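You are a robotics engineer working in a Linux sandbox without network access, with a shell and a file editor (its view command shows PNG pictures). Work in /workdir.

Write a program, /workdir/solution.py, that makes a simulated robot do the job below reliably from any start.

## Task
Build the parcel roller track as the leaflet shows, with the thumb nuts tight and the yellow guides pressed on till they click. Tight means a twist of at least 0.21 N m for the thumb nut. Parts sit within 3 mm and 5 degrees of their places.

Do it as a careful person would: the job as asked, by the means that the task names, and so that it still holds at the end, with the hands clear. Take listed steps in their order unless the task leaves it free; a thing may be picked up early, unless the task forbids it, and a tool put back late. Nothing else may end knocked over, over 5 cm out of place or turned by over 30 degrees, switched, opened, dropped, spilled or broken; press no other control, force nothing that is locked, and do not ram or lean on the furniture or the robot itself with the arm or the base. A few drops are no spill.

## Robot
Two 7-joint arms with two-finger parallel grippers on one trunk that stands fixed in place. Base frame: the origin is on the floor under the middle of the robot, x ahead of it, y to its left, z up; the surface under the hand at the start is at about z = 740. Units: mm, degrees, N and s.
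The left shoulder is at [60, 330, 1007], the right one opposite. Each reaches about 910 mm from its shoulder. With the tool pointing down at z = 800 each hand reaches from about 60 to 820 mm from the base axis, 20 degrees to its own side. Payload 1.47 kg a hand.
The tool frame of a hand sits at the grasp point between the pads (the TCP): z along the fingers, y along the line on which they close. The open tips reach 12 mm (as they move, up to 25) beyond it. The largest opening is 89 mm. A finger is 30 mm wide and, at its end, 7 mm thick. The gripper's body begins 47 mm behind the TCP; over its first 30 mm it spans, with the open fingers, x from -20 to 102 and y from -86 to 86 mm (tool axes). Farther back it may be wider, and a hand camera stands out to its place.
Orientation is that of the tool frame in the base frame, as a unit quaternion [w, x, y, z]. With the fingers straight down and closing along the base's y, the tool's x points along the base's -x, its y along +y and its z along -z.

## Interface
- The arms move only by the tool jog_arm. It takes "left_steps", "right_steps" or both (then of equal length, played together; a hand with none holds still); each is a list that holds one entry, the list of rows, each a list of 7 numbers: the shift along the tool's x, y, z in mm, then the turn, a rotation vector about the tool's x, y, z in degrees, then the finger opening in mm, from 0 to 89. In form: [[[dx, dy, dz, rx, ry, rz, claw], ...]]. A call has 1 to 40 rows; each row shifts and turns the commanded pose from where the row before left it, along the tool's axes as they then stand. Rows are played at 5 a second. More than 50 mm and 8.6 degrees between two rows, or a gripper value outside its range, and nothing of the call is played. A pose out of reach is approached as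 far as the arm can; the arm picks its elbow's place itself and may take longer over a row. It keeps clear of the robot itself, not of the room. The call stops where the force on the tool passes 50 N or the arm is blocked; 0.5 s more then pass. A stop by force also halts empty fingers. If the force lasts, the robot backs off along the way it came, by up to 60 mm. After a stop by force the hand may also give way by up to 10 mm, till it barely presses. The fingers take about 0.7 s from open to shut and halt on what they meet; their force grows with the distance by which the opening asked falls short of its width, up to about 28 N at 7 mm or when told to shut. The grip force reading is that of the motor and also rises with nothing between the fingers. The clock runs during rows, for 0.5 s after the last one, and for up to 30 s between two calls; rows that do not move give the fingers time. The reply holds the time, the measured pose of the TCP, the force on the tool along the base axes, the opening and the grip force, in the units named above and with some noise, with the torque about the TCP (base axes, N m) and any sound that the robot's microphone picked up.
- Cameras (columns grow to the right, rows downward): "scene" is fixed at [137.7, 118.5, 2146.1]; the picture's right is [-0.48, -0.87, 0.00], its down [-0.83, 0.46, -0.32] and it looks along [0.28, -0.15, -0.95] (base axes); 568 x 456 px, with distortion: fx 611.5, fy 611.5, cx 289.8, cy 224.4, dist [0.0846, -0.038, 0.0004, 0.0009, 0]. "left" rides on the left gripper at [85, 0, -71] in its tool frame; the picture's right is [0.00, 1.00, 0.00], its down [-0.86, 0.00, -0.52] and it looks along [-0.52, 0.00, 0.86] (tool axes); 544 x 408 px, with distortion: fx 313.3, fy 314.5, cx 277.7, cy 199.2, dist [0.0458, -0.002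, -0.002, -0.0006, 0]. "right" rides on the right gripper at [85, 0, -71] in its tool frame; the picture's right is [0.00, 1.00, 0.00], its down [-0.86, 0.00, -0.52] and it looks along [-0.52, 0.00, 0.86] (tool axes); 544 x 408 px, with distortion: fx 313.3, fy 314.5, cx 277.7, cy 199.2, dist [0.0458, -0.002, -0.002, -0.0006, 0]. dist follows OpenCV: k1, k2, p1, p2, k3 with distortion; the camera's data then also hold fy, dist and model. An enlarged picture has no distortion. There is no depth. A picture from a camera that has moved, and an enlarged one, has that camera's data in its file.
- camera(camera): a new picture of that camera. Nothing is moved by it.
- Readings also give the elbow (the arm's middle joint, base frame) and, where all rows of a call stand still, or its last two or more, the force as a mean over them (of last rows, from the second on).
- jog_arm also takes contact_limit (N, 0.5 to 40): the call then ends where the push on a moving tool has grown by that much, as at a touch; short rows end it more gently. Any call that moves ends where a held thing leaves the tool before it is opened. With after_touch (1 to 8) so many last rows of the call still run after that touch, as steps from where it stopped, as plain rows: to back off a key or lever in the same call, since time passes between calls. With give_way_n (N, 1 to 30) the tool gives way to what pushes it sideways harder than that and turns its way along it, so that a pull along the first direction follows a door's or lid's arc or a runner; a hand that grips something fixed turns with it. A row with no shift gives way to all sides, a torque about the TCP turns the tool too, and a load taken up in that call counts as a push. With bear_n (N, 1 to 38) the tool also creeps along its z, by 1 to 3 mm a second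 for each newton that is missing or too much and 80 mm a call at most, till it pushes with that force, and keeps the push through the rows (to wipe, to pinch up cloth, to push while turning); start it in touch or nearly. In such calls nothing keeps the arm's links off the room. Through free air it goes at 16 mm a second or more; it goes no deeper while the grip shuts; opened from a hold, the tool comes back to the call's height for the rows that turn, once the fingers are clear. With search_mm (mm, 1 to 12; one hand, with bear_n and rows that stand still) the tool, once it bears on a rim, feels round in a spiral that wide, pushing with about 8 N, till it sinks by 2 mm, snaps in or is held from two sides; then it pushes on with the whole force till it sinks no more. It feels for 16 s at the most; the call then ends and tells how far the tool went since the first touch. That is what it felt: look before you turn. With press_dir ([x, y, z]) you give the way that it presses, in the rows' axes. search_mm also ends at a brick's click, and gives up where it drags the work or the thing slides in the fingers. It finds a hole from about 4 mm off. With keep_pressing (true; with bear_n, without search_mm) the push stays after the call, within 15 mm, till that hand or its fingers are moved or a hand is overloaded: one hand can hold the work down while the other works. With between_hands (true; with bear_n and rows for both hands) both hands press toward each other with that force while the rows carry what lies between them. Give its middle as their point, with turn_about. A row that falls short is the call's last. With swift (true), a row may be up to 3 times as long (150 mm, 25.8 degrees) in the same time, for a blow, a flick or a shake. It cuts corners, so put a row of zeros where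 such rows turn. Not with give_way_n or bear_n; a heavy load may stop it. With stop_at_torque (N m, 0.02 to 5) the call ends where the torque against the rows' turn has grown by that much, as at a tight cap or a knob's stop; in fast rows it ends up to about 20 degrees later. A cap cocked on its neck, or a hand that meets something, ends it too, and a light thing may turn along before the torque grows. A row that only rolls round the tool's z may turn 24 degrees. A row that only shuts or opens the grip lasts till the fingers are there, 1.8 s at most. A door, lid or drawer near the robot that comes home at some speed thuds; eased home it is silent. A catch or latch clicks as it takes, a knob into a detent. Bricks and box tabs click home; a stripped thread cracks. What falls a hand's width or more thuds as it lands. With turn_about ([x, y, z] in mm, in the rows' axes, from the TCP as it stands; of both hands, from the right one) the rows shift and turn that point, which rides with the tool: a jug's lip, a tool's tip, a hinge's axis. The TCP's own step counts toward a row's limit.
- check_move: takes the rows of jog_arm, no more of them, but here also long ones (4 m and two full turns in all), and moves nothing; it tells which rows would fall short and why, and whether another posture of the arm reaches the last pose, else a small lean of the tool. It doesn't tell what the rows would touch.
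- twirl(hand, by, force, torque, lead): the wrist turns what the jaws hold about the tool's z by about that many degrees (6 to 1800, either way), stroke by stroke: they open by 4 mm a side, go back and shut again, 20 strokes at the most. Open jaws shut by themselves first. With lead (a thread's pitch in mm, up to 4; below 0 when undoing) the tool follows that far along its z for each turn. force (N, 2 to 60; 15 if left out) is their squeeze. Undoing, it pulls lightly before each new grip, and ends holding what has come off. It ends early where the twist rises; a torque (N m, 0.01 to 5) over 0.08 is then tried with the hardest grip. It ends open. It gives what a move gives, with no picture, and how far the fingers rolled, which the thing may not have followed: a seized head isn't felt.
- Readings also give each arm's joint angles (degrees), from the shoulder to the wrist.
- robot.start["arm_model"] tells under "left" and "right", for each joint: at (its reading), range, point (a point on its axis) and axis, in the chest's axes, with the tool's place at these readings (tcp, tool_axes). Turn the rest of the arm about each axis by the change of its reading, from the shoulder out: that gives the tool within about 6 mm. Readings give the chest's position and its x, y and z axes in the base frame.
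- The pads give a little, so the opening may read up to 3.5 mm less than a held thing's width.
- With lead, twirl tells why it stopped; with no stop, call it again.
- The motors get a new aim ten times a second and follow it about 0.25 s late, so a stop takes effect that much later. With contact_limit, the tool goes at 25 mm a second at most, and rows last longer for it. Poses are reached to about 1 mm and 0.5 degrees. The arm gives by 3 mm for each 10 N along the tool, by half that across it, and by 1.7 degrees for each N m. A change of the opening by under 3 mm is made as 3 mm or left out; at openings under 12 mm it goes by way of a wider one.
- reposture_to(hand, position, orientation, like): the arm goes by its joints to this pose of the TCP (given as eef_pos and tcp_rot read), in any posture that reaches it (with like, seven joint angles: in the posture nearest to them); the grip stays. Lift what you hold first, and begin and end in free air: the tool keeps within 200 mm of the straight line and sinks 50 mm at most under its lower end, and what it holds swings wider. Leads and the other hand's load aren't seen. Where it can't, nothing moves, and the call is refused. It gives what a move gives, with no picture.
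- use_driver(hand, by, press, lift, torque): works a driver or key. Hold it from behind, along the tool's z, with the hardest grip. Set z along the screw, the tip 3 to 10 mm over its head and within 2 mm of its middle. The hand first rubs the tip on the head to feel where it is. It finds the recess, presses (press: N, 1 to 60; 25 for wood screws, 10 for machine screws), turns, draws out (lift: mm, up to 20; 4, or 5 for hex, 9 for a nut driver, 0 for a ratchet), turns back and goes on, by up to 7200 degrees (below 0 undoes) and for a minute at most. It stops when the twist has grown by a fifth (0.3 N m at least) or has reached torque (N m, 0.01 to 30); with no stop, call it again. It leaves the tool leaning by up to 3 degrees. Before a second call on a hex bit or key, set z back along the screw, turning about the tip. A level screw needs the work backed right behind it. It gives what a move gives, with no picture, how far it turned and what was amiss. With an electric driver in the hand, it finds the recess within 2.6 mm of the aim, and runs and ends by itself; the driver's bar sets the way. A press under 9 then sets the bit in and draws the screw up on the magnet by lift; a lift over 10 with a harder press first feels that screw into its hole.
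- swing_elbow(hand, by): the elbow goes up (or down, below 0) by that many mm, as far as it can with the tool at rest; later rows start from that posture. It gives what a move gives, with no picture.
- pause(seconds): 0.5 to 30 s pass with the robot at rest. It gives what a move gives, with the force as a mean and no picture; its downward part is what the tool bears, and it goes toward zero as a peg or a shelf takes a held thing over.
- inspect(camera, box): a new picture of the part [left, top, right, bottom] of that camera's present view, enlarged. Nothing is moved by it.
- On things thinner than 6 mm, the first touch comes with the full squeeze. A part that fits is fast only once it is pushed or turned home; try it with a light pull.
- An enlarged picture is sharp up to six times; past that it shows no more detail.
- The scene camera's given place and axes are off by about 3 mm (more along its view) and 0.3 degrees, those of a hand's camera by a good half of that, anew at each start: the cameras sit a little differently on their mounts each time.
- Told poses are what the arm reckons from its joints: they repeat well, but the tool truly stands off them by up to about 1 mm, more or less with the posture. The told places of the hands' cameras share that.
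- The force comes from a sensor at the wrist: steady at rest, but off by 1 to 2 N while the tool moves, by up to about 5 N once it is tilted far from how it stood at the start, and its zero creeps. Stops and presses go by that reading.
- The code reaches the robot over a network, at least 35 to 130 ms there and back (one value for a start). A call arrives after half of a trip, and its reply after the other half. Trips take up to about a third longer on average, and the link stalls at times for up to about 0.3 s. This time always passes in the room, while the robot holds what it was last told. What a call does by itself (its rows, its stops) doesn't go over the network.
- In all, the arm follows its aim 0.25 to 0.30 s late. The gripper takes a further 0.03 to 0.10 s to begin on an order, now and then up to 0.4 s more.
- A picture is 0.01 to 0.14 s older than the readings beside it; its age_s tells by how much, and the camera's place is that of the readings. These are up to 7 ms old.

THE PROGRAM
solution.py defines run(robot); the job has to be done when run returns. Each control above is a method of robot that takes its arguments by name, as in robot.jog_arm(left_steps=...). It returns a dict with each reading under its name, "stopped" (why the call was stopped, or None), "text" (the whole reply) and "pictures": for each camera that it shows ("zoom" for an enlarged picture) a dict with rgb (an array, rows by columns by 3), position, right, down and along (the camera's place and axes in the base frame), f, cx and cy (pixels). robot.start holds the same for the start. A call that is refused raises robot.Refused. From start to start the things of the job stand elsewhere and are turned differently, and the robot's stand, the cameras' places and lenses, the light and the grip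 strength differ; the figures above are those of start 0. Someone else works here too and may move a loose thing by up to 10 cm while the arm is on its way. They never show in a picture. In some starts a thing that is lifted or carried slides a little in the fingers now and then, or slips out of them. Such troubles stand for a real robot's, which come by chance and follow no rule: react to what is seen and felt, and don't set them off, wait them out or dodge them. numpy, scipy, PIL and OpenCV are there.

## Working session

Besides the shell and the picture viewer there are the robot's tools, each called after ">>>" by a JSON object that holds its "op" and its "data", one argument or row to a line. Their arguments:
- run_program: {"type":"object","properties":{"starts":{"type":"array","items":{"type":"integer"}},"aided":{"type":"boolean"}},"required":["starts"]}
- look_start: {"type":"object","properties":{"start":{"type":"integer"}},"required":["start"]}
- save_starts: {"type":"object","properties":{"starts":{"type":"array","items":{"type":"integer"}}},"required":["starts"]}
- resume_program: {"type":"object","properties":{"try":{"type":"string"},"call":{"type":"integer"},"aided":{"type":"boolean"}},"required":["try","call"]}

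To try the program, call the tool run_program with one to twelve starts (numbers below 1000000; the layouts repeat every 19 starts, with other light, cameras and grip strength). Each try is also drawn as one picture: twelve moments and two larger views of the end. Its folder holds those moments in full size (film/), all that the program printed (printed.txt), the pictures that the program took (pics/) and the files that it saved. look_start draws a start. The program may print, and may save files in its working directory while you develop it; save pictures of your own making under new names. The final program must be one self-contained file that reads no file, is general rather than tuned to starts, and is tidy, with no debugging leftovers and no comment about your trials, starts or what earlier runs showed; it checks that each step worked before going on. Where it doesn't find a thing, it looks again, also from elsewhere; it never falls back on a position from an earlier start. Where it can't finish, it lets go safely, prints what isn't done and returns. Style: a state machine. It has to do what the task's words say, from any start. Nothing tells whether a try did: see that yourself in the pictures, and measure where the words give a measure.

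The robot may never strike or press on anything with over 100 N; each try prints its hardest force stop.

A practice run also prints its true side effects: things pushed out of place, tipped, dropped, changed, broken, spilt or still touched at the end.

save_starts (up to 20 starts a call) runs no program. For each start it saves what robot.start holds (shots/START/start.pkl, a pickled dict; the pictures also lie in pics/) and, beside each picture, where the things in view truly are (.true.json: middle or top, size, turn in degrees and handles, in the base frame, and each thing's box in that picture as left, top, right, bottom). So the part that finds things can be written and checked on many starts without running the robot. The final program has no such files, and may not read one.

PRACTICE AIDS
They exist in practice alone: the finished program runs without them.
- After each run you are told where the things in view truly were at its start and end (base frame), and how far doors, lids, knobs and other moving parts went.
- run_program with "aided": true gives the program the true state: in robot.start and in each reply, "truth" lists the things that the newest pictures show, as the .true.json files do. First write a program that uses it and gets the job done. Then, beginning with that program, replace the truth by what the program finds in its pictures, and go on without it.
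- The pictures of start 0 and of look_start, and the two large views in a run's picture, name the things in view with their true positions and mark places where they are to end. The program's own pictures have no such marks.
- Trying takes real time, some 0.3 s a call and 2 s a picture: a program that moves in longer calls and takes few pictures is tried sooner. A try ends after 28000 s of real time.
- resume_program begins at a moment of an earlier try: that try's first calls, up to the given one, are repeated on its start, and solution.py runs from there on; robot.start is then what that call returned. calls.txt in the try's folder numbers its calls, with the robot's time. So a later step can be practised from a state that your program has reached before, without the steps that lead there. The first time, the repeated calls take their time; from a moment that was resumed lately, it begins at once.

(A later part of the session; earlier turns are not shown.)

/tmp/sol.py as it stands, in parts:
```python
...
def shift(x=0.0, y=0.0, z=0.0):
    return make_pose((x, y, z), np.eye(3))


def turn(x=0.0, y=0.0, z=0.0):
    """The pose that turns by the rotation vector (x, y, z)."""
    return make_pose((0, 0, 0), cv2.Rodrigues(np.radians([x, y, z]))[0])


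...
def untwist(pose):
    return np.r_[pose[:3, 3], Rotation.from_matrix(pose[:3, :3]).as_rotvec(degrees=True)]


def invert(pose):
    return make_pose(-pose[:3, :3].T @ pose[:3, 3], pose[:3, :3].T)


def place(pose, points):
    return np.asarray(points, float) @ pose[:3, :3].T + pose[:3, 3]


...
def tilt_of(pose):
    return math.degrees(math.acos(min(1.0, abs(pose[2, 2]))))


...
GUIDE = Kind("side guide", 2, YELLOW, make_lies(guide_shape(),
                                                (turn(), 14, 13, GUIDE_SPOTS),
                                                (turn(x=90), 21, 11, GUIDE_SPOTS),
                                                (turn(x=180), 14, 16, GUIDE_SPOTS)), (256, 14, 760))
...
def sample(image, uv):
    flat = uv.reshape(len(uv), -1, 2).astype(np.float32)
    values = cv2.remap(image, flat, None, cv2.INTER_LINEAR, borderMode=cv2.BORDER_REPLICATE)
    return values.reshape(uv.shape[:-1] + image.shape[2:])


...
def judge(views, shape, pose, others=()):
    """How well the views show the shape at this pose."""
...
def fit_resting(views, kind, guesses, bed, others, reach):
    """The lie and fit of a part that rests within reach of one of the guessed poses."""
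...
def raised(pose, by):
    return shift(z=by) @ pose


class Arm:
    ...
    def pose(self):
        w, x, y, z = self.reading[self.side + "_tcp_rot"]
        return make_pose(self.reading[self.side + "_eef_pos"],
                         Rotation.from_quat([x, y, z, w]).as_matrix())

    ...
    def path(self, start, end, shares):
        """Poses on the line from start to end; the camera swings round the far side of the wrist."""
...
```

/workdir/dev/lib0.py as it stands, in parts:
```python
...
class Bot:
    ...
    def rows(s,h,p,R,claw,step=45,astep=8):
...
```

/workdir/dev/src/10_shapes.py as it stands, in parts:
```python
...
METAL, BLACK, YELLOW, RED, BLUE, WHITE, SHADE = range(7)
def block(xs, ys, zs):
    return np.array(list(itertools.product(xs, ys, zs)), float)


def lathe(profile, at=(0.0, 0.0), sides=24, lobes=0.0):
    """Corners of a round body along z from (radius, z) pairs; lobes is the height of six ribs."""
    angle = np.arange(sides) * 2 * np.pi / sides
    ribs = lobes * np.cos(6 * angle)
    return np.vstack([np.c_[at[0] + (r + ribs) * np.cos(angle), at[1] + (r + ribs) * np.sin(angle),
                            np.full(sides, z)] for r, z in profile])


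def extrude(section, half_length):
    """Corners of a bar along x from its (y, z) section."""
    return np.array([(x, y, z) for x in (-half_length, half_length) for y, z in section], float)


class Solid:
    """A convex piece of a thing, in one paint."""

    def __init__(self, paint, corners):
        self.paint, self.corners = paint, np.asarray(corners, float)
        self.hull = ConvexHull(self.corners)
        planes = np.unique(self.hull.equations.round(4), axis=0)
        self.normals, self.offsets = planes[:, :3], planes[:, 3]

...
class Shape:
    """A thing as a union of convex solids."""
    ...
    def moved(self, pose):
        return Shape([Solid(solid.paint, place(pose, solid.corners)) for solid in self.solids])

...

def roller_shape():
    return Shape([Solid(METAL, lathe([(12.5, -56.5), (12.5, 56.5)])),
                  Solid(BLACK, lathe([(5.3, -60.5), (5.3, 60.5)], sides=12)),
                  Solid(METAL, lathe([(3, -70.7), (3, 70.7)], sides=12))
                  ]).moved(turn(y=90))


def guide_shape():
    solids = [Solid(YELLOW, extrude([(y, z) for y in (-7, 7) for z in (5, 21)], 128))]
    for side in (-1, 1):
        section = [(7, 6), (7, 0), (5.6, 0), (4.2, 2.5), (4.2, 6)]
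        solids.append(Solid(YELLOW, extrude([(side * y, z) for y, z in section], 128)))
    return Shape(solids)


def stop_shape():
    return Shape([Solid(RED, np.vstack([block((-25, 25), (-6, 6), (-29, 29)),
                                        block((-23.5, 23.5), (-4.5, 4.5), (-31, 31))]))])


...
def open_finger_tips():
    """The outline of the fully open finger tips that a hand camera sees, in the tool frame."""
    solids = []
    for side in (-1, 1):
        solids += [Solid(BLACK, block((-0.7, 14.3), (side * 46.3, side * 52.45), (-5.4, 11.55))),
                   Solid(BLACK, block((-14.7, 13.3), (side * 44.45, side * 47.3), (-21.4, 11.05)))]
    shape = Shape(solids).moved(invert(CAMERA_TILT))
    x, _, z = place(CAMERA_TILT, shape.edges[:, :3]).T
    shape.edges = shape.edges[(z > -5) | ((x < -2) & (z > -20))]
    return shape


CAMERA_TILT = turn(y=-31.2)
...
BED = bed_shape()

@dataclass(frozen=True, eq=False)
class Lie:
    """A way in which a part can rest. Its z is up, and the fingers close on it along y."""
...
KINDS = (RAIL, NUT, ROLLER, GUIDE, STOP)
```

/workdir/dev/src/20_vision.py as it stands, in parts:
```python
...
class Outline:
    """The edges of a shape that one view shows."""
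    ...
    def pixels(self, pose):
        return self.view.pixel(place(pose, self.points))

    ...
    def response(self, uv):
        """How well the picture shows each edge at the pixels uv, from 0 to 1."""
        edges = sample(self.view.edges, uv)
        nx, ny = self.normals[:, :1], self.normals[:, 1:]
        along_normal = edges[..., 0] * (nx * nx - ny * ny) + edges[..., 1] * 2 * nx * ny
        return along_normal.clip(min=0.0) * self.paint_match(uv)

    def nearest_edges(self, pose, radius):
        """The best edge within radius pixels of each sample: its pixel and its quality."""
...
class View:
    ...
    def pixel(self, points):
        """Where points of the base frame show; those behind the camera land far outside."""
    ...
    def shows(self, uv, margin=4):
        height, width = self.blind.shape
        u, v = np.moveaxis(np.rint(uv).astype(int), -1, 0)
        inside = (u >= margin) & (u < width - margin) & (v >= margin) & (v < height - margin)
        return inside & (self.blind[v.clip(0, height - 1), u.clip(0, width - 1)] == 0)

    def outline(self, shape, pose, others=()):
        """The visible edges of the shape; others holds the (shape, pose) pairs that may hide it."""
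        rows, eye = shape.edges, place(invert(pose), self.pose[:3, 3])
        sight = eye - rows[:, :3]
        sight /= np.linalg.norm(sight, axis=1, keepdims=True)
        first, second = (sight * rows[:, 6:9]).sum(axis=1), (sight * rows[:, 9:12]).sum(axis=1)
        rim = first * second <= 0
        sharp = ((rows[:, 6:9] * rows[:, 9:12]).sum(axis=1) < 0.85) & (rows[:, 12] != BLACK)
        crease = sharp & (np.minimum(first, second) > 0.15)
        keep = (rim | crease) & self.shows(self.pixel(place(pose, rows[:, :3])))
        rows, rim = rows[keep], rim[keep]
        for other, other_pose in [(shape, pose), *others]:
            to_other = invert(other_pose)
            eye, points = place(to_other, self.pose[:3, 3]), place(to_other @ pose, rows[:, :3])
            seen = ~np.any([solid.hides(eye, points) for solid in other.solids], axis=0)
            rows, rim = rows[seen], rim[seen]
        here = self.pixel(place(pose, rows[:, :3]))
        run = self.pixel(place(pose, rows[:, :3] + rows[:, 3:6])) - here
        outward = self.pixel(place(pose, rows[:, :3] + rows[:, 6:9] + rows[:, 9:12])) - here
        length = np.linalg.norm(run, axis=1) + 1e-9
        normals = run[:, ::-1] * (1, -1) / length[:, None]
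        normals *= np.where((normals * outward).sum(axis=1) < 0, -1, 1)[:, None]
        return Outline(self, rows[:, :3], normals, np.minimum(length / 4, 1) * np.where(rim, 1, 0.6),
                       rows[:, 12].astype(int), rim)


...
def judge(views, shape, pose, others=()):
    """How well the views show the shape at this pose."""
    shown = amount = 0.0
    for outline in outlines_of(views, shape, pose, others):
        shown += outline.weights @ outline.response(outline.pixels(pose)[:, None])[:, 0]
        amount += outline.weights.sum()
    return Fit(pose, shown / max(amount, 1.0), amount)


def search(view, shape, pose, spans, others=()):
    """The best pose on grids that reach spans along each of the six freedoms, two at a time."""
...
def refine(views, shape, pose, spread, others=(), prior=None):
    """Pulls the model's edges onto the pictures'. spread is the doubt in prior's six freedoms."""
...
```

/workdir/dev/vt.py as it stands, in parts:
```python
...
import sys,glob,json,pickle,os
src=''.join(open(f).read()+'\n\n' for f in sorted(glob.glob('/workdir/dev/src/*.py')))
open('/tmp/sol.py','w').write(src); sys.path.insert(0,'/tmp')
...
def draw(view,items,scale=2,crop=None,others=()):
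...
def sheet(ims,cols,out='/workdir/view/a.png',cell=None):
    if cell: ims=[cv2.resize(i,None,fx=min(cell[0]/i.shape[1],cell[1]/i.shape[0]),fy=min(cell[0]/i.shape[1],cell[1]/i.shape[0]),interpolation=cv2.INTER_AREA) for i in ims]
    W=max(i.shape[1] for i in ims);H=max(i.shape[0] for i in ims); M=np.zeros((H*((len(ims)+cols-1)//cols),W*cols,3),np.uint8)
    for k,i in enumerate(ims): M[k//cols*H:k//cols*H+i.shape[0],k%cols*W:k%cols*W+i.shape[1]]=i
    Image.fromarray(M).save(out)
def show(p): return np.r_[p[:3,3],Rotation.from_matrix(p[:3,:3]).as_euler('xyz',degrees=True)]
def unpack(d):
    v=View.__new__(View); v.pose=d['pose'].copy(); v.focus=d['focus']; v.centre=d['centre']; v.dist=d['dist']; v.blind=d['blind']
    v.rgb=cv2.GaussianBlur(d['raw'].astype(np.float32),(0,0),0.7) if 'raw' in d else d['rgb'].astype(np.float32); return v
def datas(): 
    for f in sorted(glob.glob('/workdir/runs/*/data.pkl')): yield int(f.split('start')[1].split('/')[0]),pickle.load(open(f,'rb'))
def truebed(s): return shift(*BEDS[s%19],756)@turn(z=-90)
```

View /workdir/view/a.png

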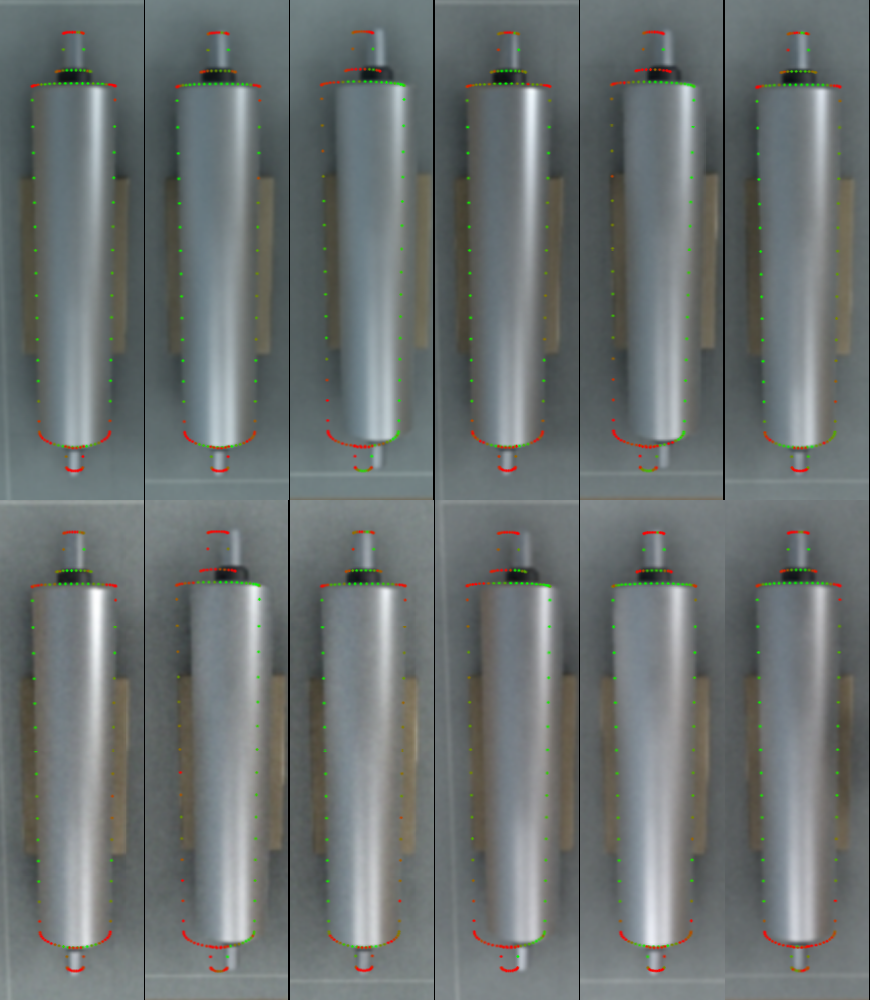

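```bash
cd /workdir; python - <<'P'
import re
f='dev/src/20_vision.py'; s=open(f).read()
old=s[s.index("        return Outline(self, rows[:, :3], normals, np.minimum"):s.index("@dataclass\nclass Fit")]
new='''        weights = np.minimum(length / 4, 1) * np.where(rim, 1, 0.6) * unstacked(here, normals, length, rim)
        keep = weights > 0
        return Outline(self, rows[keep, :3], normals[keep], weights[keep],
                       rows[keep, 12].astype(int), rim[keep])


def unstacked(uv, normals, lengths, rim):
    """Weights that let edges too close to tell apart count once, as the outermost rim among them."""
    tangents = normals[:, ::-1] * (1, -1)
    outside = uv @ normals.T - (uv * normals).sum(axis=1)
    along = uv @ tangents.T - (uv * tangents).sum(axis=1)
    alike = normals @ normals.T
    twins = (np.abs(outside) < 2.5) & (np.abs(along) <= lengths / 2 + 1e-6) & (np.abs(alike) > 0.9)
    keep = ~(twins & rim & (~rim[:, None] | ((outside < -0.01) & (alike > 0)))).any(axis=1)
    return keep / (twins & keep).sum(axis=1).clip(min=1)


'''
s=s.replace(old,new)
s=s.replace('''        shown += outline.weights @ outline.response(outline.pixels(pose)[:, None])[:, 0]
''','''        target, quality = outline.nearest_edges(pose, 1.5)
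        miss = np.linalg.norm(target - outline.pixels(pose), axis=1)
        shown += outline.weights @ (np.sqrt(quality) * np.exp(-(miss / 1.5) ** 2))
''')
open(f,'w').write(s)
f='dev/src/10_shapes.py'; s=open(f).read()
old=s[s.index("def roller_shape"):s.index("def guide_shape")]
new='''def roller_shape():
    solids = [Solid(METAL, lathe([(12.3, -56.5), (12.3, 56.5)]))]
    for end in (-1, 1):
        solids += [Solid(BLACK, lathe([(5.3, 56 * end), (5.3, 60.7 * end)], sides=12)),
                   Solid(METAL, lathe([(3, 60 * end), (3, 71 * end)], sides=12))]
    return Shape(solids).moved(turn(y=90))


'''
s=s.replace(old,new)
s=s.replace("    shape = Shape(solids).moved(invert(CAMERA_TILT))","    shape = Shape(solids).moved(invert(CAMERA_TILT) @ shift(0.42, 0, -0.69))")
open(f,'w').write(s)
P
cat > /tmp/t7.py <<'P'
import sys; sys.path.insert(0,'/workdir/dev')
from vt import *
# old calibration -> new finger model: camera moves back along the same offset
def fixed(d):
    v=unpack(d); v.pose=shift(*(d['tool'][:3,:3]@(0.42,0,-0.69)))@v.pose; return v
if __name__=='__main__':
  E={}
  for s,D in datas():
    bed=truebed(s); o=[]
    for d in D['views']:
        v=fixed(d)
        if d['tag']=='bed':
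            F=refine([v],BED,search(v,BED,bed,(8,8,0,0,0,2)),(9,9,3,.3,.3,2)); E.setdefault('bed',[]).append(np.r_[s,F.match,F.amount,untwist(invert(bed)@F.pose)]); continue
        k=[k for k in KINDS if k.name in d['tag']][0]
        if 'hover' in d['tag']: continue
        lie,F=fit_resting([v],k,[d['guess']],bed,[],12)
        E.setdefault(k.name,[]).append(np.r_[s,F.match,F.amount,k.lies.index(lie),F.pose[:3,3]-d['guess'][:3,3],tilt_of(F.pose)])
  for k,e in E.items(): print(k); print(np.array(e))
P
python /tmp/t7.py
```

```text
bed
[[  1.     0.72 222.62   0.22  -0.43   0.21  -0.06  -0.13   0.04]
 [  1.     0.72 237.88   0.43   0.15   0.24   0.06  -0.2    0.08]
 [ 11.     0.74 218.07   0.48  -0.41   1.17   0.07   0.02   0.01]
 [ 11.     0.69 216.87  -0.53  -0.47  -0.34  -0.05   0.06  -0.15]
 [ 14.     0.67 222.88   0.1   -0.26   0.25   0.03  -0.06   0.04]
 [ 14.     0.67 217.09  -0.24  -0.33  -0.23  -0.01   0.     0.01]
 [  4.     0.66 217.16   0.18   0.06  -0.21   0.04   0.02  -0.08]
 [  4.     0.69 215.78   0.41  -0.26  -0.27  -0.02  -0.07  -0.03]]
roller
[[ 1.    0.47 75.86  0.   -0.44 -0.09 -1.19  1.01]
 [ 1.    0.45 75.65  0.   -0.6   0.2  -1.63  0.69]
 [ 1.    0.46 75.86  0.   -0.74 -0.14 -1.67  1.  ]
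 [11.    0.44 75.7   0.   -0.62  0.56 -1.07  0.98]
 [11.    0.45 75.61  0.   -0.54  0.59 -1.66  0.85]
 [11.    0.49 75.58  0.   -0.35  0.67 -1.56  1.06]
 [14.    0.43 76.25  0.   -0.51  0.36 -0.82  1.06]
 [14.    0.45 76.25  0.   -0.65 -0.01 -1.46  0.93]
 [14.    0.48 76.17  0.   -0.5  -0.02 -1.65  0.95]
 [ 4.    0.45 75.36  0.   -0.37 -0.37 -1.41  0.92]
 [ 4.    0.47 75.18  0.   -0.7  -0.22 -1.65  0.9 ]
 [ 4.    0.47 75.56  0.   -0.28 -0.47 -1.48  1.03]]
side guide
[[  1.     0.42  63.69   0.     0.5   -3.11  -0.69   2.64]
 [  1.     0.41  64.78   1.     3.13  -6.84  -2.33   0.09]
 [ 11.     0.55  89.08   2.    -0.25  -1.06  -1.43   3.84]
 [ 11.     0.69  60.14   0.    -0.57   0.64  -1.36   1.87]
 [ 14.     0.42  61.12   0.   -10.68   3.64 -10.43   2.39]
 [ 14.     0.43  63.52   0.    -0.63  -2.28  -0.48   0.37]
 [  4.     0.69  62.04   1.     0.45  -0.75  -3.01   3.27]
 [  4.     0.42  63.62   0.    -0.54  -3.49  -0.76   0.32]]
rail
[[  1.     0.6  237.64   0.     0.    -0.24   0.06   0.05]
 [  1.     0.58 237.4    0.     0.03  -0.25  -0.2    0.23]
 [ 11.     0.57 239.2    0.    -0.04   0.48  -0.69   0.08]
 [ 11.     0.55 238.98   0.     0.06   0.65  -0.58   0.34]
 [ 14.     0.65 236.22   0.    -1.27  -0.71  -0.54   0.15]
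 [ 14.     0.59 236.55   0.    -1.29  -0.62  -0.57   0.32]
 [  4.     0.66 236.72   0.    -0.35   0.12  -0.6    0.24]
 [  4.     0.63 235.53   0.    -0.14  -0.17  -0.66   0.37]]
end stop
[[ 1.    0.64 43.87  0.   -1.34 -0.01 -1.05  1.61]
 [11.    0.65 43.96  0.   -0.26  0.01 -0.9   0.29]
 [14.    0.6  44.55  0.   -0.18 -0.12 -0.18  0.28]
 [ 4.    0.66 44.27  0.   -0.1  -0.14 -1.02  0.32]]
thumb nut
[[ 1.    0.78 38.4   0.   -0.14 -0.32  1.34  1.23]
 [ 1.    0.42 46.92  0.    0.68 -0.14  0.79  0.53]
 [ 1.    0.59 47.78  0.    1.19 -0.26  1.52  0.28]
 [ 1.    0.53 47.79  0.    0.91  0.11  1.47  0.79]
 [11.    0.66 47.07  0.    0.25  0.09  1.64  1.66]
 [11.    0.63 48.04  0.    0.66  0.75  2.25  0.4 ]
 [11.    0.67 46.96  0.    1.25  0.65  3.14  0.75]
 [11.    0.64 48.01  0.    0.66  0.25  1.14  1.12]
 [14.    0.51 48.51  0.    0.78 -0.17  1.63  1.14]
 [14.    0.67 47.34  0.    0.7   0.23  1.    1.35]
 [14.    0.63 47.63  0.    0.87 -0.26  1.09  0.53]
 [14.    0.66 47.36  0.    0.71 -0.33  1.01  0.33]
 [ 4.    0.54 47.02  0.    0.16 -0.18  1.78  0.39]
 [ 4.    0.5  47.07  0.    0.01 -0.75  1.73  0.71]
 [ 4.    0.67 46.57  0.    1.66  0.17  2.43  0.71]
 [ 4.    0.66 46.65  0.    1.52  0.06  2.24  0.48]]
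```

```bash
cd /workdir; cat > /tmp/t6.py <<'P'
import sys; sys.path.insert(0,'/workdir/dev'); sys.path.insert(0,'/tmp')
from vt import *
from t7 import fixed
ims=[]
for s,D in datas():
    bed=truebed(s)
    for d in D['views']:
        if d['tag']!='side guide' or s not in (1,14): continue
        v=fixed(d); k=GUIDE
        lie,F=fit_resting([v],k,[d['guess']],bed,[],12)
        print(s,F.match,(F.pose[:3,3]-d['guess'][:3,3]).round(1), show(d['guess']), judge([v],k.lies[0].shape,raised(d['guess'],.5)).match)
        ims.append(draw(v,[(lie.shape,F.pose)],3,15)[:500,-500:]); ims.append(draw(v,[(k.lies[0].shape,raised(d['guess'],.5))],3,15)[:500,-500:])
sheet(ims,4,cell=(400,400))
P
python /tmp/t6.py
```

```text
1 0.4167860120900891 [ 0.5 -3.1 -0.7] [ 782. -353.  759.    0.    0.    0.] 0.3407703720971684
1 0.40512517991403213 [ 3.1 -6.8 -2.3] [ 685. -325.  759.    0.    0.    0.] 0.3263832894960247
14 0.4171116341495488 [-10.7   3.6 -10.4] [ 499. -527.  759.    0.    0.  -30.] 0.2748571310928379
14 0.4287810024046569 [-0.6 -2.3 -0.5] [ 585. -425.  759.    0.    0.    0.] 0.1304430265435546
```

View /workdir/view/a.png

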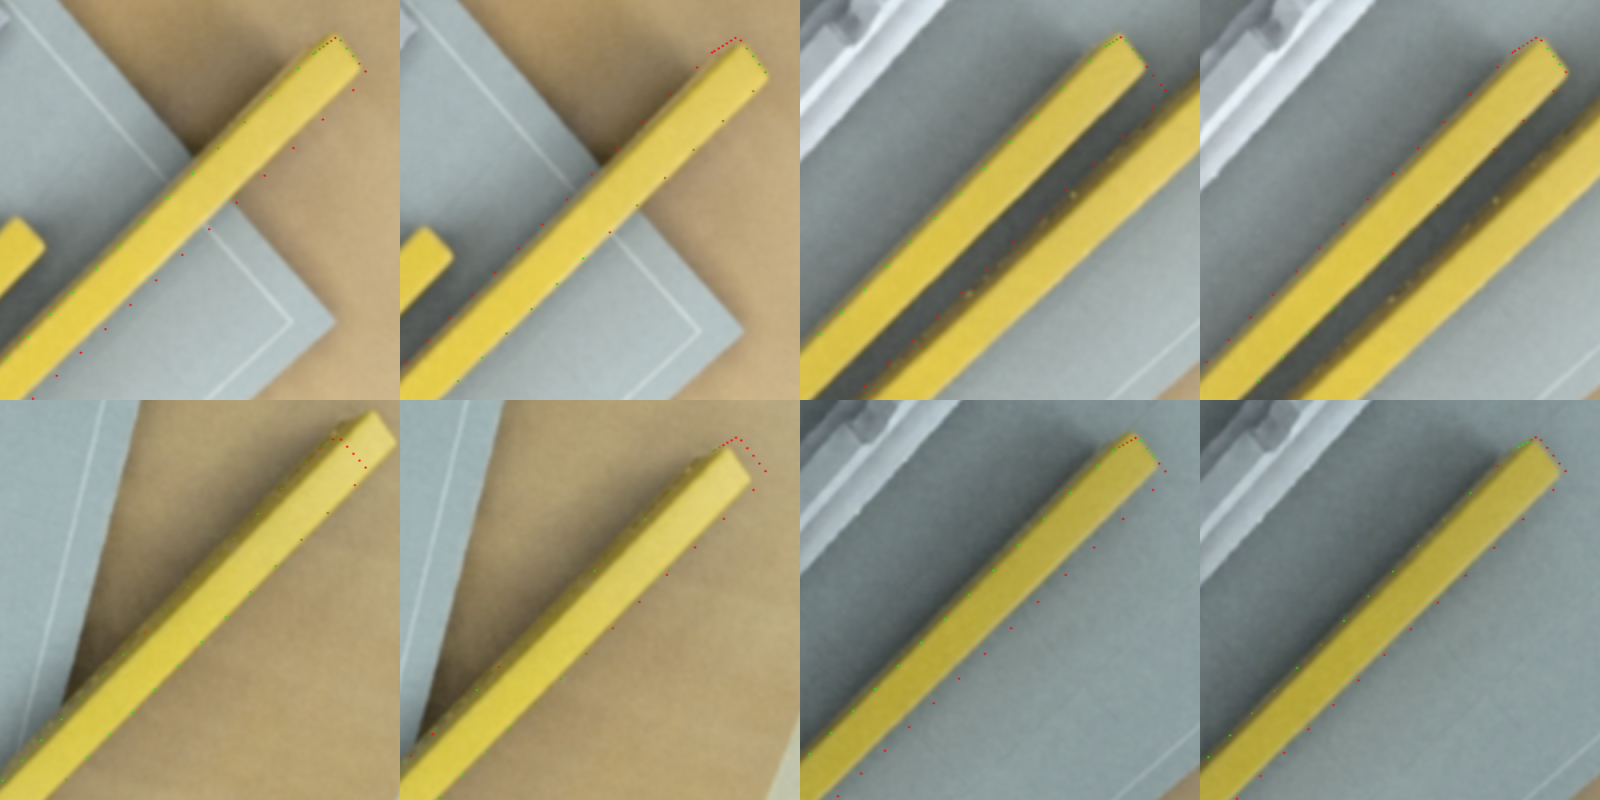

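```bash
cd /workdir; python - <<'P'
f='dev/src/20_vision.py'; s=open(f).read()
old=s[s.index("        crease = sharp & (np.minimum"):s.index("        rows, rim = rows[keep], rim[keep]")]
new='''        keep = np.where(sharp, np.maximum(first, second) > 0.35, rim)
        keep &= self.shows(self.pixel(place(pose, rows[:, :3])))
'''
s=s.replace(old,new).replace("np.where(rim, 1, 0.6)","np.where(rim, 1, 0.8)")
open(f,'w').write(s)
P
python /tmp/t7.py | grep -v '^ \[ *\(1\|11\|14\|4\)\. .*XXX'
```

```text
bed
[[  1.     0.73 220.11   0.22  -0.42   0.22  -0.06  -0.13   0.05]
 [  1.     0.71 236.75   0.43   0.15   0.24   0.06  -0.2    0.09]
 [ 11.     0.74 215.5    0.48  -0.39   1.17   0.06   0.02   0.01]
 [ 11.     0.69 214.32  -0.54  -0.46  -0.35  -0.05   0.06  -0.15]
 [ 14.     0.67 220.33   0.09  -0.24   0.26   0.03  -0.06   0.04]
 [ 14.     0.68 214.56  -0.24  -0.32  -0.22  -0.01   0.     0.01]
 [  4.     0.67 214.6    0.17   0.08  -0.2    0.03   0.02  -0.08]
 [  4.     0.69 213.22   0.41  -0.25  -0.26  -0.03  -0.07  -0.03]]
roller
[[ 1.    0.49 71.55  0.   -0.43 -0.09 -1.17  1.02]
 [ 1.    0.46 71.26  0.   -0.61  0.2  -1.54  0.65]
 [ 1.    0.47 71.57  0.   -0.71 -0.14 -1.59  0.98]
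 [11.    0.46 71.42  0.   -0.62  0.56 -1.02  1.01]
 [11.    0.46 71.35  0.   -0.54  0.63 -1.56  0.98]
 [11.    0.5  71.31  0.   -0.35  0.67 -1.51  1.07]
 [14.    0.45 71.89  0.   -0.51  0.34 -0.77  1.1 ]
 [14.    0.48 71.88  0.   -0.65 -0.01 -1.43  0.92]
 [14.    0.49 71.81  0.   -0.5   0.01 -1.65  0.99]
 [ 4.    0.47 71.22  0.   -0.38 -0.36 -1.27  0.93]
 [ 4.    0.49 70.94  0.   -0.68 -0.22 -1.65  0.87]
 [ 4.    0.49 71.16  0.   -0.29 -0.48 -1.25  0.93]]
side guide
[[  1.     0.51  52.34   0.    -0.08  -1.06  -2.13   0.47]
 [  1.     0.56  52.37   0.     1.45  -0.55  -1.15   0.64]
 [ 11.     0.57  52.32   0.    -0.82   1.13  -5.17   0.66]
 [ 11.     0.73  50.97   0.    -0.68   0.17  -0.86   0.3 ]
 [ 14.     0.59  51.12   0.   -10.63   4.01 -11.71   0.65]
 [ 14.     0.54  52.31   0.    -0.05   0.57  -1.27   0.62]
 [  4.     0.73  55.42   1.    -0.26  -0.11  -2.11   0.18]
 [  4.     0.53  52.33   0.     0.08  -0.49  -1.6    0.56]]
rail
[[  1.     0.69 194.16   0.     0.02  -0.35   0.18   0.81]
 [  1.     0.69 188.96   0.     0.02  -0.29  -0.11   0.9 ]
 [ 11.     0.66 190.34   0.    -0.02   0.44  -0.56   0.72]
 [ 11.     0.67 190.01   0.     0.1    0.54  -0.51   0.83]
 [ 14.     0.72 187.99   0.    -1.27  -0.77  -0.42   0.75]
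 [ 14.     0.7  185.15   0.    -1.29  -0.68  -0.45   0.95]
 [  4.     0.69 229.81   0.    -0.35   0.03  -0.54   0.23]
 [  4.     0.67 229.79   0.    -0.13  -0.25  -0.59   0.09]]
end stop
[[ 1.    0.6  45.4   0.   -0.54  0.02  1.45  0.47]
 [11.    0.53 45.46  0.    1.18 -0.03  1.57  0.77]
 [14.    0.58 45.35  0.   -0.37 -0.05  1.51  0.68]
 [ 4.    0.61 45.36  0.   -0.28 -0.06  0.68  0.48]]
thumb nut
[[ 1.    0.78 38.4   0.   -0.14 -0.32  1.34  1.23]
 [ 1.    0.42 46.92  0.    0.68 -0.14  0.79  0.53]
 [ 1.    0.59 47.78  0.    1.19 -0.26  1.52  0.28]
 [ 1.    0.53 47.79  0.    0.91  0.11  1.47  0.79]
 [11.    0.66 47.07  0.    0.25  0.09  1.64  1.66]
 [11.    0.63 48.04  0.    0.66  0.75  2.25  0.4 ]
 [11.    0.67 46.96  0.    1.25  0.65  3.14  0.75]
 [11.    0.64 48.01  0.    0.66  0.25  1.14  1.12]
 [14.    0.51 48.51  0.    0.78 -0.17  1.63  1.14]
 [14.    0.67 47.34  0.    0.7   0.23  1.    1.35]
 [14.    0.63 47.63  0.    0.87 -0.26  1.09  0.53]
 [14.    0.66 47.36  0.    0.71 -0.33  1.01  0.33]
 [ 4.    0.54 47.02  0.    0.16 -0.18  1.78  0.39]
 [ 4.    0.5  47.07  0.    0.01 -0.75  1.73  0.71]
 [ 4.    0.67 46.57  0.    1.66  0.17  2.43  0.71]
 [ 4.    0.66 46.65  0.    1.52  0.06  2.24  0.48]]
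```

```bash
cd /workdir; python - <<'P'
f='dev/src/10_shapes.py'; s=open(f).read()
old=s[s.index("def guide_shape"):s.index("def stop_shape")]
new='''def guide_shape():
    return Shape([Solid(YELLOW, block((-127.7, 127.7), (-6.7, 6.7), (0, 21)))])


'''
s=s.replace(old,new)
old=s[s.index("def extrude"):s.index("class Solid")]
s=s.replace(old,'')
open(f,'w').write(s)
P
cat > /tmp/t8.py <<'P'
import sys; sys.path.insert(0,'/workdir/dev'); sys.path.insert(0,'/tmp')
from vt import *
from t7 import fixed
np.set_printoptions(precision=0,linewidth=250)
for s,D in datas():
    bed=truebed(s); V=D['views']
    for i,d in enumerate(V):
        if d['tag']!='side guide': continue
        vs=[fixed(d)]+([fixed(V[i+1])] if i+1<len(V) and 'guide hover' in V[i+1]['tag'] else [])
        lie,F=fit_resting(vs[:1],GUIDE,[d['guess']],bed,[],12)
        if len(vs)>1:
            P=search(vs[1],lie.shape,F.pose,(0,0,14,0,4,0)); F2=refine(vs,lie.shape,F.pose,(10,10,10,5,5,10))
        else: F2=F
        print(s,GUIDE.lies.index(lie),f'{F.match:.2f} {F2.match:.2f}',[round(x,1) for x in (F.pose[:3,3]-d['guess'][:3,3]).tolist()],[round(x,1) for x in np.r_[F2.pose[:3,3]-d['guess'][:3,3],show(F2.pose)[3:5]].tolist()])
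        h=lie.shape.high
        for v in vs:
            ys=np.arange(-h[1]-.3,h[1]+.5,.7); g=np.array([[(x,y,h[2]) for y in ys] for x in range(-110,111,5)])
            uv=v.pixel(place(F2.pose,g)); ok=v.shows(uv).all(1); L=sample(v.rgb,uv[ok])[...,:2].sum(-1); L/=L.max(1,keepdims=True)
            print('    ',(100*np.median(L,0)).round().astype(int))
P
python /tmp/t8.py
```

```text
1 0 0.66 0.66 [1.1, -0.8, -0.8] [1.1, -0.8, -0.8, 0.4, 0.2]
     [ 68  81  94  99 100  99  99  98  98  98  98  98  99  98  98  98  97  95  88  76  63]
1 2 0.69 0.39 [1.8, -0.7, -1.4] [3.7, -1.3, -7.3, -1.8, 0.3]
     [ 67  80  91  97  98  99  99  99  99  99  99  99  99  99  98  99  99 100  95  78  52]
     [100  97  96  97  96  95  95  95  94  93  93  91  89  88  88  87  86  85  85  84  83]
11 2 0.74 0.74 [0.3, 0.7, -4.8] [0.9, 1.9, -4.9, -7.7, -0.2]
     [ 57  76  90  99 100  97  94  92  91  89  88  86  84  82  80  78  74  70  70  77  88]
     [ 53  84 100  98  94  87  83  82  83  82  82  81  78  75  71  67  64  61  61  75  95]
11 0 0.71 0.67 [-0.8, 0.3, 0.1] [-0.7, 0.3, 0.0, 0.9, -0.4]
     [ 77  89  96 100 100  99  98  98  97  97  97  97  97  97  96  96  95  93  87  77  63]
     [ 69  89  99 100  99  98  97  97  97  97  97  97  96  96  96  95  94  91  82  66  45]
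14 2 0.69 0.64 [-10.2, 3.8, -10.9] [-6.0, 2.6, -9.0, -4.4, -2.7]
     [ 60  73  86  93  95  96  97  98  98  98  99  99  99  99  99 100 100 100  96  86  72]
     [ 67  82  92  95  96  96  97  97  98  98  98  98  98  98  99  99  99 100  97  87  68]
14 0 0.67 0.64 [0.1, 0.7, -0.8] [0.4, 0.8, -1.3, 2.5, 0.5]
     [ 64  78  93 100  99  98  98  98  98  98  98  98  98  98  97  97  96  95  89  77  61]
     [ 71  93 100  99  97  97  97  97  96  96  96  96  96  96  96  95  94  91  80  62  41]
4 1 0.74 0.71 [-0.0, -0.1, -1.5] [-0.6, 0.3, -0.6, -1.7, 0.3]
     [ 48  75  93  97  97  97  96  92  83  80  86  92  95  97  97  97  98  98  98  98  98  98  98  98  99  99  99  99 100  98  87  70]
     [54 88 96 96 97 97 96 90 69 72 87 94 96 97 98 98 98 98 98 98 98 98 98 98 98 98 98 99 99 96 83 60]
4 2 0.64 0.63 [-0.8, -0.7, -2.6] [-1.7, 1.0, 1.3, -5.6, 1.2]
     [ 54  68  83  93  97  98  98  98  99  99  99  99  99  99  99  99  99 100  97  87  71]
     [ 45  66  83  93  95  97  97  97  97  97  97  98  98  98  98  99  99 100  98  86  61]
```

```bash
cd /workdir; cat dev/a5.py; echo ------; cat dev/a4.py | head -80; echo -----; cat runs/015_start7/printed.txt | tail -30; tail -5 runs/015_start7/calls.txt; sed -n 40,50p runs/015_start7/calls.txt
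```

```text
def run(robot):
    A=Arm(robot,'right'); A.p=V(569,-272,808); A.R=down(90); A.claw=0
    truth(A.pic(),'nut')
    A.to(claw=44,hold=1).go()
    T=Ry(-12); S=V(569,-272,0); top=804
    def pose(h): 
        R=T@down(h); return S+[0,0,top-7]-21.3*R[:,2],R
    A.to(*pose(120)).go('tilted')
    for k in range(42):
        A.to(*pose(120),claw=44,turn=23).to(claw=0,hold=1)
        p,R=pose(60); A.to(p,R,turn=21,hold=2)
        rows,A.rows=A.rows,[]
        r=A.last=robot.jog_arm(right_steps=[rows])
        F=np.array(r['right_contact_force']); M=np.array(r['right_wrist_torque'])+np.cross((A.meas()[0]-S-[0,0,top-7])/1000,F)
        print(k,F,M,r['right_width'],r['stopped'],r['clock'],[l for l in r['text'].split('\n') if 'heard' in l])
        if k%6==0: print([(t['centre'],t['yaw'],t['tilt']) for t in A.pic()['truth'] if 'nut' in t['name'] and t['centre'][1]<-260])
        A.to(claw=44,hold=0)
        top=max(797,top-1.25/6)
        if M[2]>0.25 or r['stopped']: break
    A.to(claw=44,hold=1).to(dz=60).go()
    truth(A.pic(),'nut')
------
import time,pickle
def run(robot):
    t0=time.time(); print('T0',t0%10000)
    L=Arm(robot,'left'); A=Arm(robot,'right')
    L.post([260,520,1000],down(30),[-30,-10,0,130,0,60,0])
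    A.post([260,-520,1000],down(-30),[-30,-10,0,130,0,60,0])
    print(time.time()-t0)
    r=robot.camera(camera='scene'); c=r['pictures']['scene']
    out=[r]
    for x in (0,189,378):
        for y in (0,152,304):
            out.append(robot.inspect(camera='scene',box=[x,y,x+190,y+152]))
    print(time.time()-t0)
    for i in range(5): A.to(dz=100).to(dz=-100); A.go()
    print(time.time()-t0,A.last['clock'])
    pickle.dump(out,open('scene.pkl','wb'))
-----
11 [-3.4 -1.7  1.7] [-0.03 -0.16 -0.01] 32.0 None 115.3 []
12 [-3.3  0.8  1.3] [-0.16 -0.19  0.03] 32.0 None 118.9 []
[([569.0, -272.0, 783.0], -155.0, 0)]
13 [-3.1  0.5  0.9] [-0.03 -0.07  0.02] 32.0 None 122.7 []
14 [-2.8  0.1  1. ] [-0.15 -0.13  0.02] 31.6 None 126.5 []
15 [-2.9  0.7  0.4] [-0.06 -0.08 -0.01] 31.2 None 130.2 []
16 [-3.   0.6  1.8] [0.01 0.09 0.03] 31.6 None 133.8 []
17 [-3.1 -1.7  1.9] [-0.05  0.03  0.03] 31.6 None 137.5 []
18 [-3.8  0.3  1.1] [-0.02  0.02  0.04] 32.0 None 141.1 []
[([569.0, -272.0, 782.0], -173.0, 0)]
19 [-3.9 -1.6  2. ] [-0.08  0.01  0.03] 32.0 None 145.3 []
20 [-3.2  0.2  1.3] [-0.01 -0.01  0.05] 32.4 None 149.6 []
21 [-3.3 -0.5  0.3] [-0.12 -0.19  0.01] 32.4 None 153.2 []
22 [-3.3  0.8  1.2] [-0.19 -0.16  0.03] 32.0 None 157.2 []
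23 [-3.8  0.2  0.7] [-0.14 -0.18  0.03] 32.0 None 160.9 []
24 [-5.4 -1.7  2.5] [-0.17 -0.19  0.03] 31.2 None 164.5 []
[([569.0, -272.0, 780.0], 165.0, 0)]
25 [-3.4  0.9  1.1] [-0.07  0.07  0.02] 31.6 None 168.7 []
26 [-4.7 -1.4  0.3] [-0.04  0.03  0.03] 32.0 None 172.6 []
27 [-5.5 -2.   2.4] [-0.09  0.02  0.02] 32.0 None 176.6 []
28 [-5.5  0.3  0.4] [ 0.01 -0.    0.04] 32.4 None 180.7 []
29 [-5.2 -0.3  0.4] [-0.1  -0.08  0.01] 32.4 None 184.9 []
30 [-4.5 -1.   0.6] [-0.09 -0.06  0.03] 32.4 None 189.0 []
[([569.0, -272.0, 779.0], 148.0, 0)]
31 [-4.7 -0.9  0.7] [-0.13 -0.16  0.03] 32.4 None 193.2 []
32 [-4.4 -1.3  0.8] [-0.12 -0.15  0.04] 32.0 None 197.3 []
33 [-5.6 -0.9  2.8] [-0.13 -0.09  0.02] 31.6 None 201.6 []
34 [-5.5 -1.5  2.9] [-0.09  0.28  0.49] 32.4 None 205.6 []
 r [ 567.1 -271.9  867.8] e [ 2.53  0.1  -3.03] [ 0.04 -0.03  0.09] F [-0.3, 0.3, 0.4] T [-0.03, -0.04, 0.0] w 43.6 0.0 t 208.0 []
[([511.0, 51.0, 767.0], -32.0, 0, [749.0, 786.0]), ([569.0, -272.0, 778.0], -93.0, 0, [760.0, 797.0]), ([450.0, -184.0, 767.0], 83.0, 0, [749.0, 786.0]), ([751.0, -177.0, 767.0], -174.0, 0, [749.0, 786.0])]
80 197.3 s jog_arm
81 201.6 s jog_arm
82 205.6 s jog_arm
83 208.0 s jog_arm
84 208.1 s camera
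40 68.7 s jog_arm
41 70.3 s jog_arm
42 72.8 s jog_arm
43 72.9 s camera
44 77.3 s jog_arm
45 81.2 s jog_arm
46 84.8 s jog_arm
47 88.7 s jog_arm
48 92.3 s jog_arm
49 96.2 s jog_arm
50 96.3 s camera
```

```bash
cd /workdir; cat dev/lib1.py; cat dev/a2.py | head -70
```

```text
import numpy as np, math
from scipy.spatial.transform import Rotation as Rot
np.set_printoptions(suppress=True,precision=2,linewidth=200)
def quatR(q): return Rot.from_quat([q[1],q[2],q[3],q[0]]).as_matrix()
def Rq(R): q=Rot.from_matrix(R).as_quat(); return [float(q[3]),*map(float,q[:3])]
def Rz(a): return Rot.from_euler('z',a,degrees=True).as_matrix()
def Ry(a): return Rot.from_euler('y',a,degrees=True).as_matrix()
def Rx(a): return Rot.from_euler('x',a,degrees=True).as_matrix()
DOWN=np.diag([1.,-1,-1])
def down(yaw=0,lean=0): return Rz(yaw)@DOWN@Ry(lean)   # yaw = heading of the camera side
V=lambda *a: np.array(a,float)
class Arm:
    def __init__(s,robot,h):
        s.r=robot; s.h=h; s.last=robot.start; s.sync(); s.claw=s.last[h+'_width']; s.rows=[]
    def meas(s): return np.array(s.last[s.h+'_eef_pos'],float),quatR(s.last[s.h+'_tcp_rot'])
    def sync(s): s.p,s.R=s.meas()
    def to(s,p=None,R=None,claw=None,step=45,turn=8,hold=0,dz=0):
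        p=(s.p if p is None else np.array(p,float))+[0,0,dz]; R=s.R if R is None else R
        if claw is not None: s.claw=float(claw)
        rv=Rot.from_matrix(s.R.T@R).as_rotvec(degrees=True)
        n=max(1,math.ceil(np.linalg.norm(p-s.p)/step),math.ceil(np.linalg.norm(rv)/turn))
        d=(p-s.p)/n
        for i in range(n):
            s.rows.append([*map(float,s.R.T@d),*map(float,rv/n),s.claw]); s.R=s.R@Rot.from_rotvec(rv/n,degrees=True).as_matrix()
        s.p=p; s.rows+=[[0,0,0,0,0,0,s.claw]]*hold
        return s
    def show(s,tag=''):
        q,Q=s.meas(); L=s.last; h=s.h
        extra=[l for l in L['text'].split('\n') if not l.startswith(('left','right','chest','clock'))]
        print(tag,h[0],q,'e',q-s.p,Rot.from_matrix(Q@s.R.T).as_rotvec(degrees=True),'F',L[h+'_contact_force'],'T',L[h+'_wrist_torque'],'w',L[h+'_width'],L[h+'_finger_force'],'t',L['clock'],[e.split('; the commanded')[0].replace('the force on the tool changed by as much as was asked','touch') for e in extra])
    def go(s,tag='',**kw):
        rows,s.rows=s.rows,[]
        for i in range(0,len(rows),40):
            s.last=s.r.jog_arm(**{s.h+'_steps':[rows[i:i+40]]},**kw)
            if s.last['stopped']: break
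        s.show(tag)
        if s.last['stopped'] and 'left the tool' in s.last['stopped']: raise SystemExit('dropped')
        if s.last['stopped'] or 'bear_n' in kw:
            q,Q=s.meas()
            if 'search_mm' in kw or 'stop_at_torque' in kw: s.sync()
            else: s.p=V(s.p[0],s.p[1],q[2])
        return s.last
    def post(s,p,R,like):
        s.last=s.r.reposture_to(hand=s.h,position=list(map(float,p)),orientation=Rq(R),like=like); s.p=V(*p); s.R=R; s.show('post'); print(s.last[s.h+'_joint angles'])
    def pic(s): return s.r.camera(camera=s.h)
CAMP=np.array([85,0,-71.]); CAMR=np.array([[0,1,0],[-0.8557,0,-0.5175],[-0.5175,0,0.8557]])
def zoom(a,P,half):
    p,R=a.meas(); d=CAMR@(R.T@(np.array(P)-p)-CAMP)
    u=277.7+313.3*d[0]/d[2]; v=199.2+314.5*d[1]/d[2]; w=313.3*half/d[2]
    box=[max(0,u-w),max(0,v-w*.75),min(544,u+w),min(408,v+w*.75)]
    if box[2]-box[0]<10 or box[3]-box[1]<10: print('outside',P); return
    return a.r.inspect(camera=a.h,box=[int(x) for x in box])
def truth(r,name): print([(t['centre'],t['yaw'],t['tilt'],t['foot_top_z']) for t in r['truth'] if name in t['name']])
def run(robot):
    A=Arm(robot,'right'); A.p=V(569,-272,811); A.R=down(90); A.claw=0
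    z=811
    A.to(claw=40).to(R=down(120),turn=20).go('first')
    for k in range(45):
        z=max(z-1.25/6,803)
        A.to(claw=0).to([569,-272,z],down(60),turn=20 if k<20 else 8,hold=2 if k%4==3 or k>25 else 0).go(f'k{k}',stop_at_torque=0.3)
        if k%4==3 or A.last['stopped']: print([(t['centre'],t['yaw'],t['foot_top_z']) for t in A.pic()['truth'] if 'nut' in t['name'] and t['centre'][1]<-250])
        if A.last['stopped']: break
        A.to(claw=40).to(R=down(120),turn=20); rows,A.rows=A.rows,[]; robot.jog_arm(right_steps=[rows])
    for i in range(12):
        A.to(R=Rz(-3)@A.R,hold=2).go('more')
    A.pic()
```

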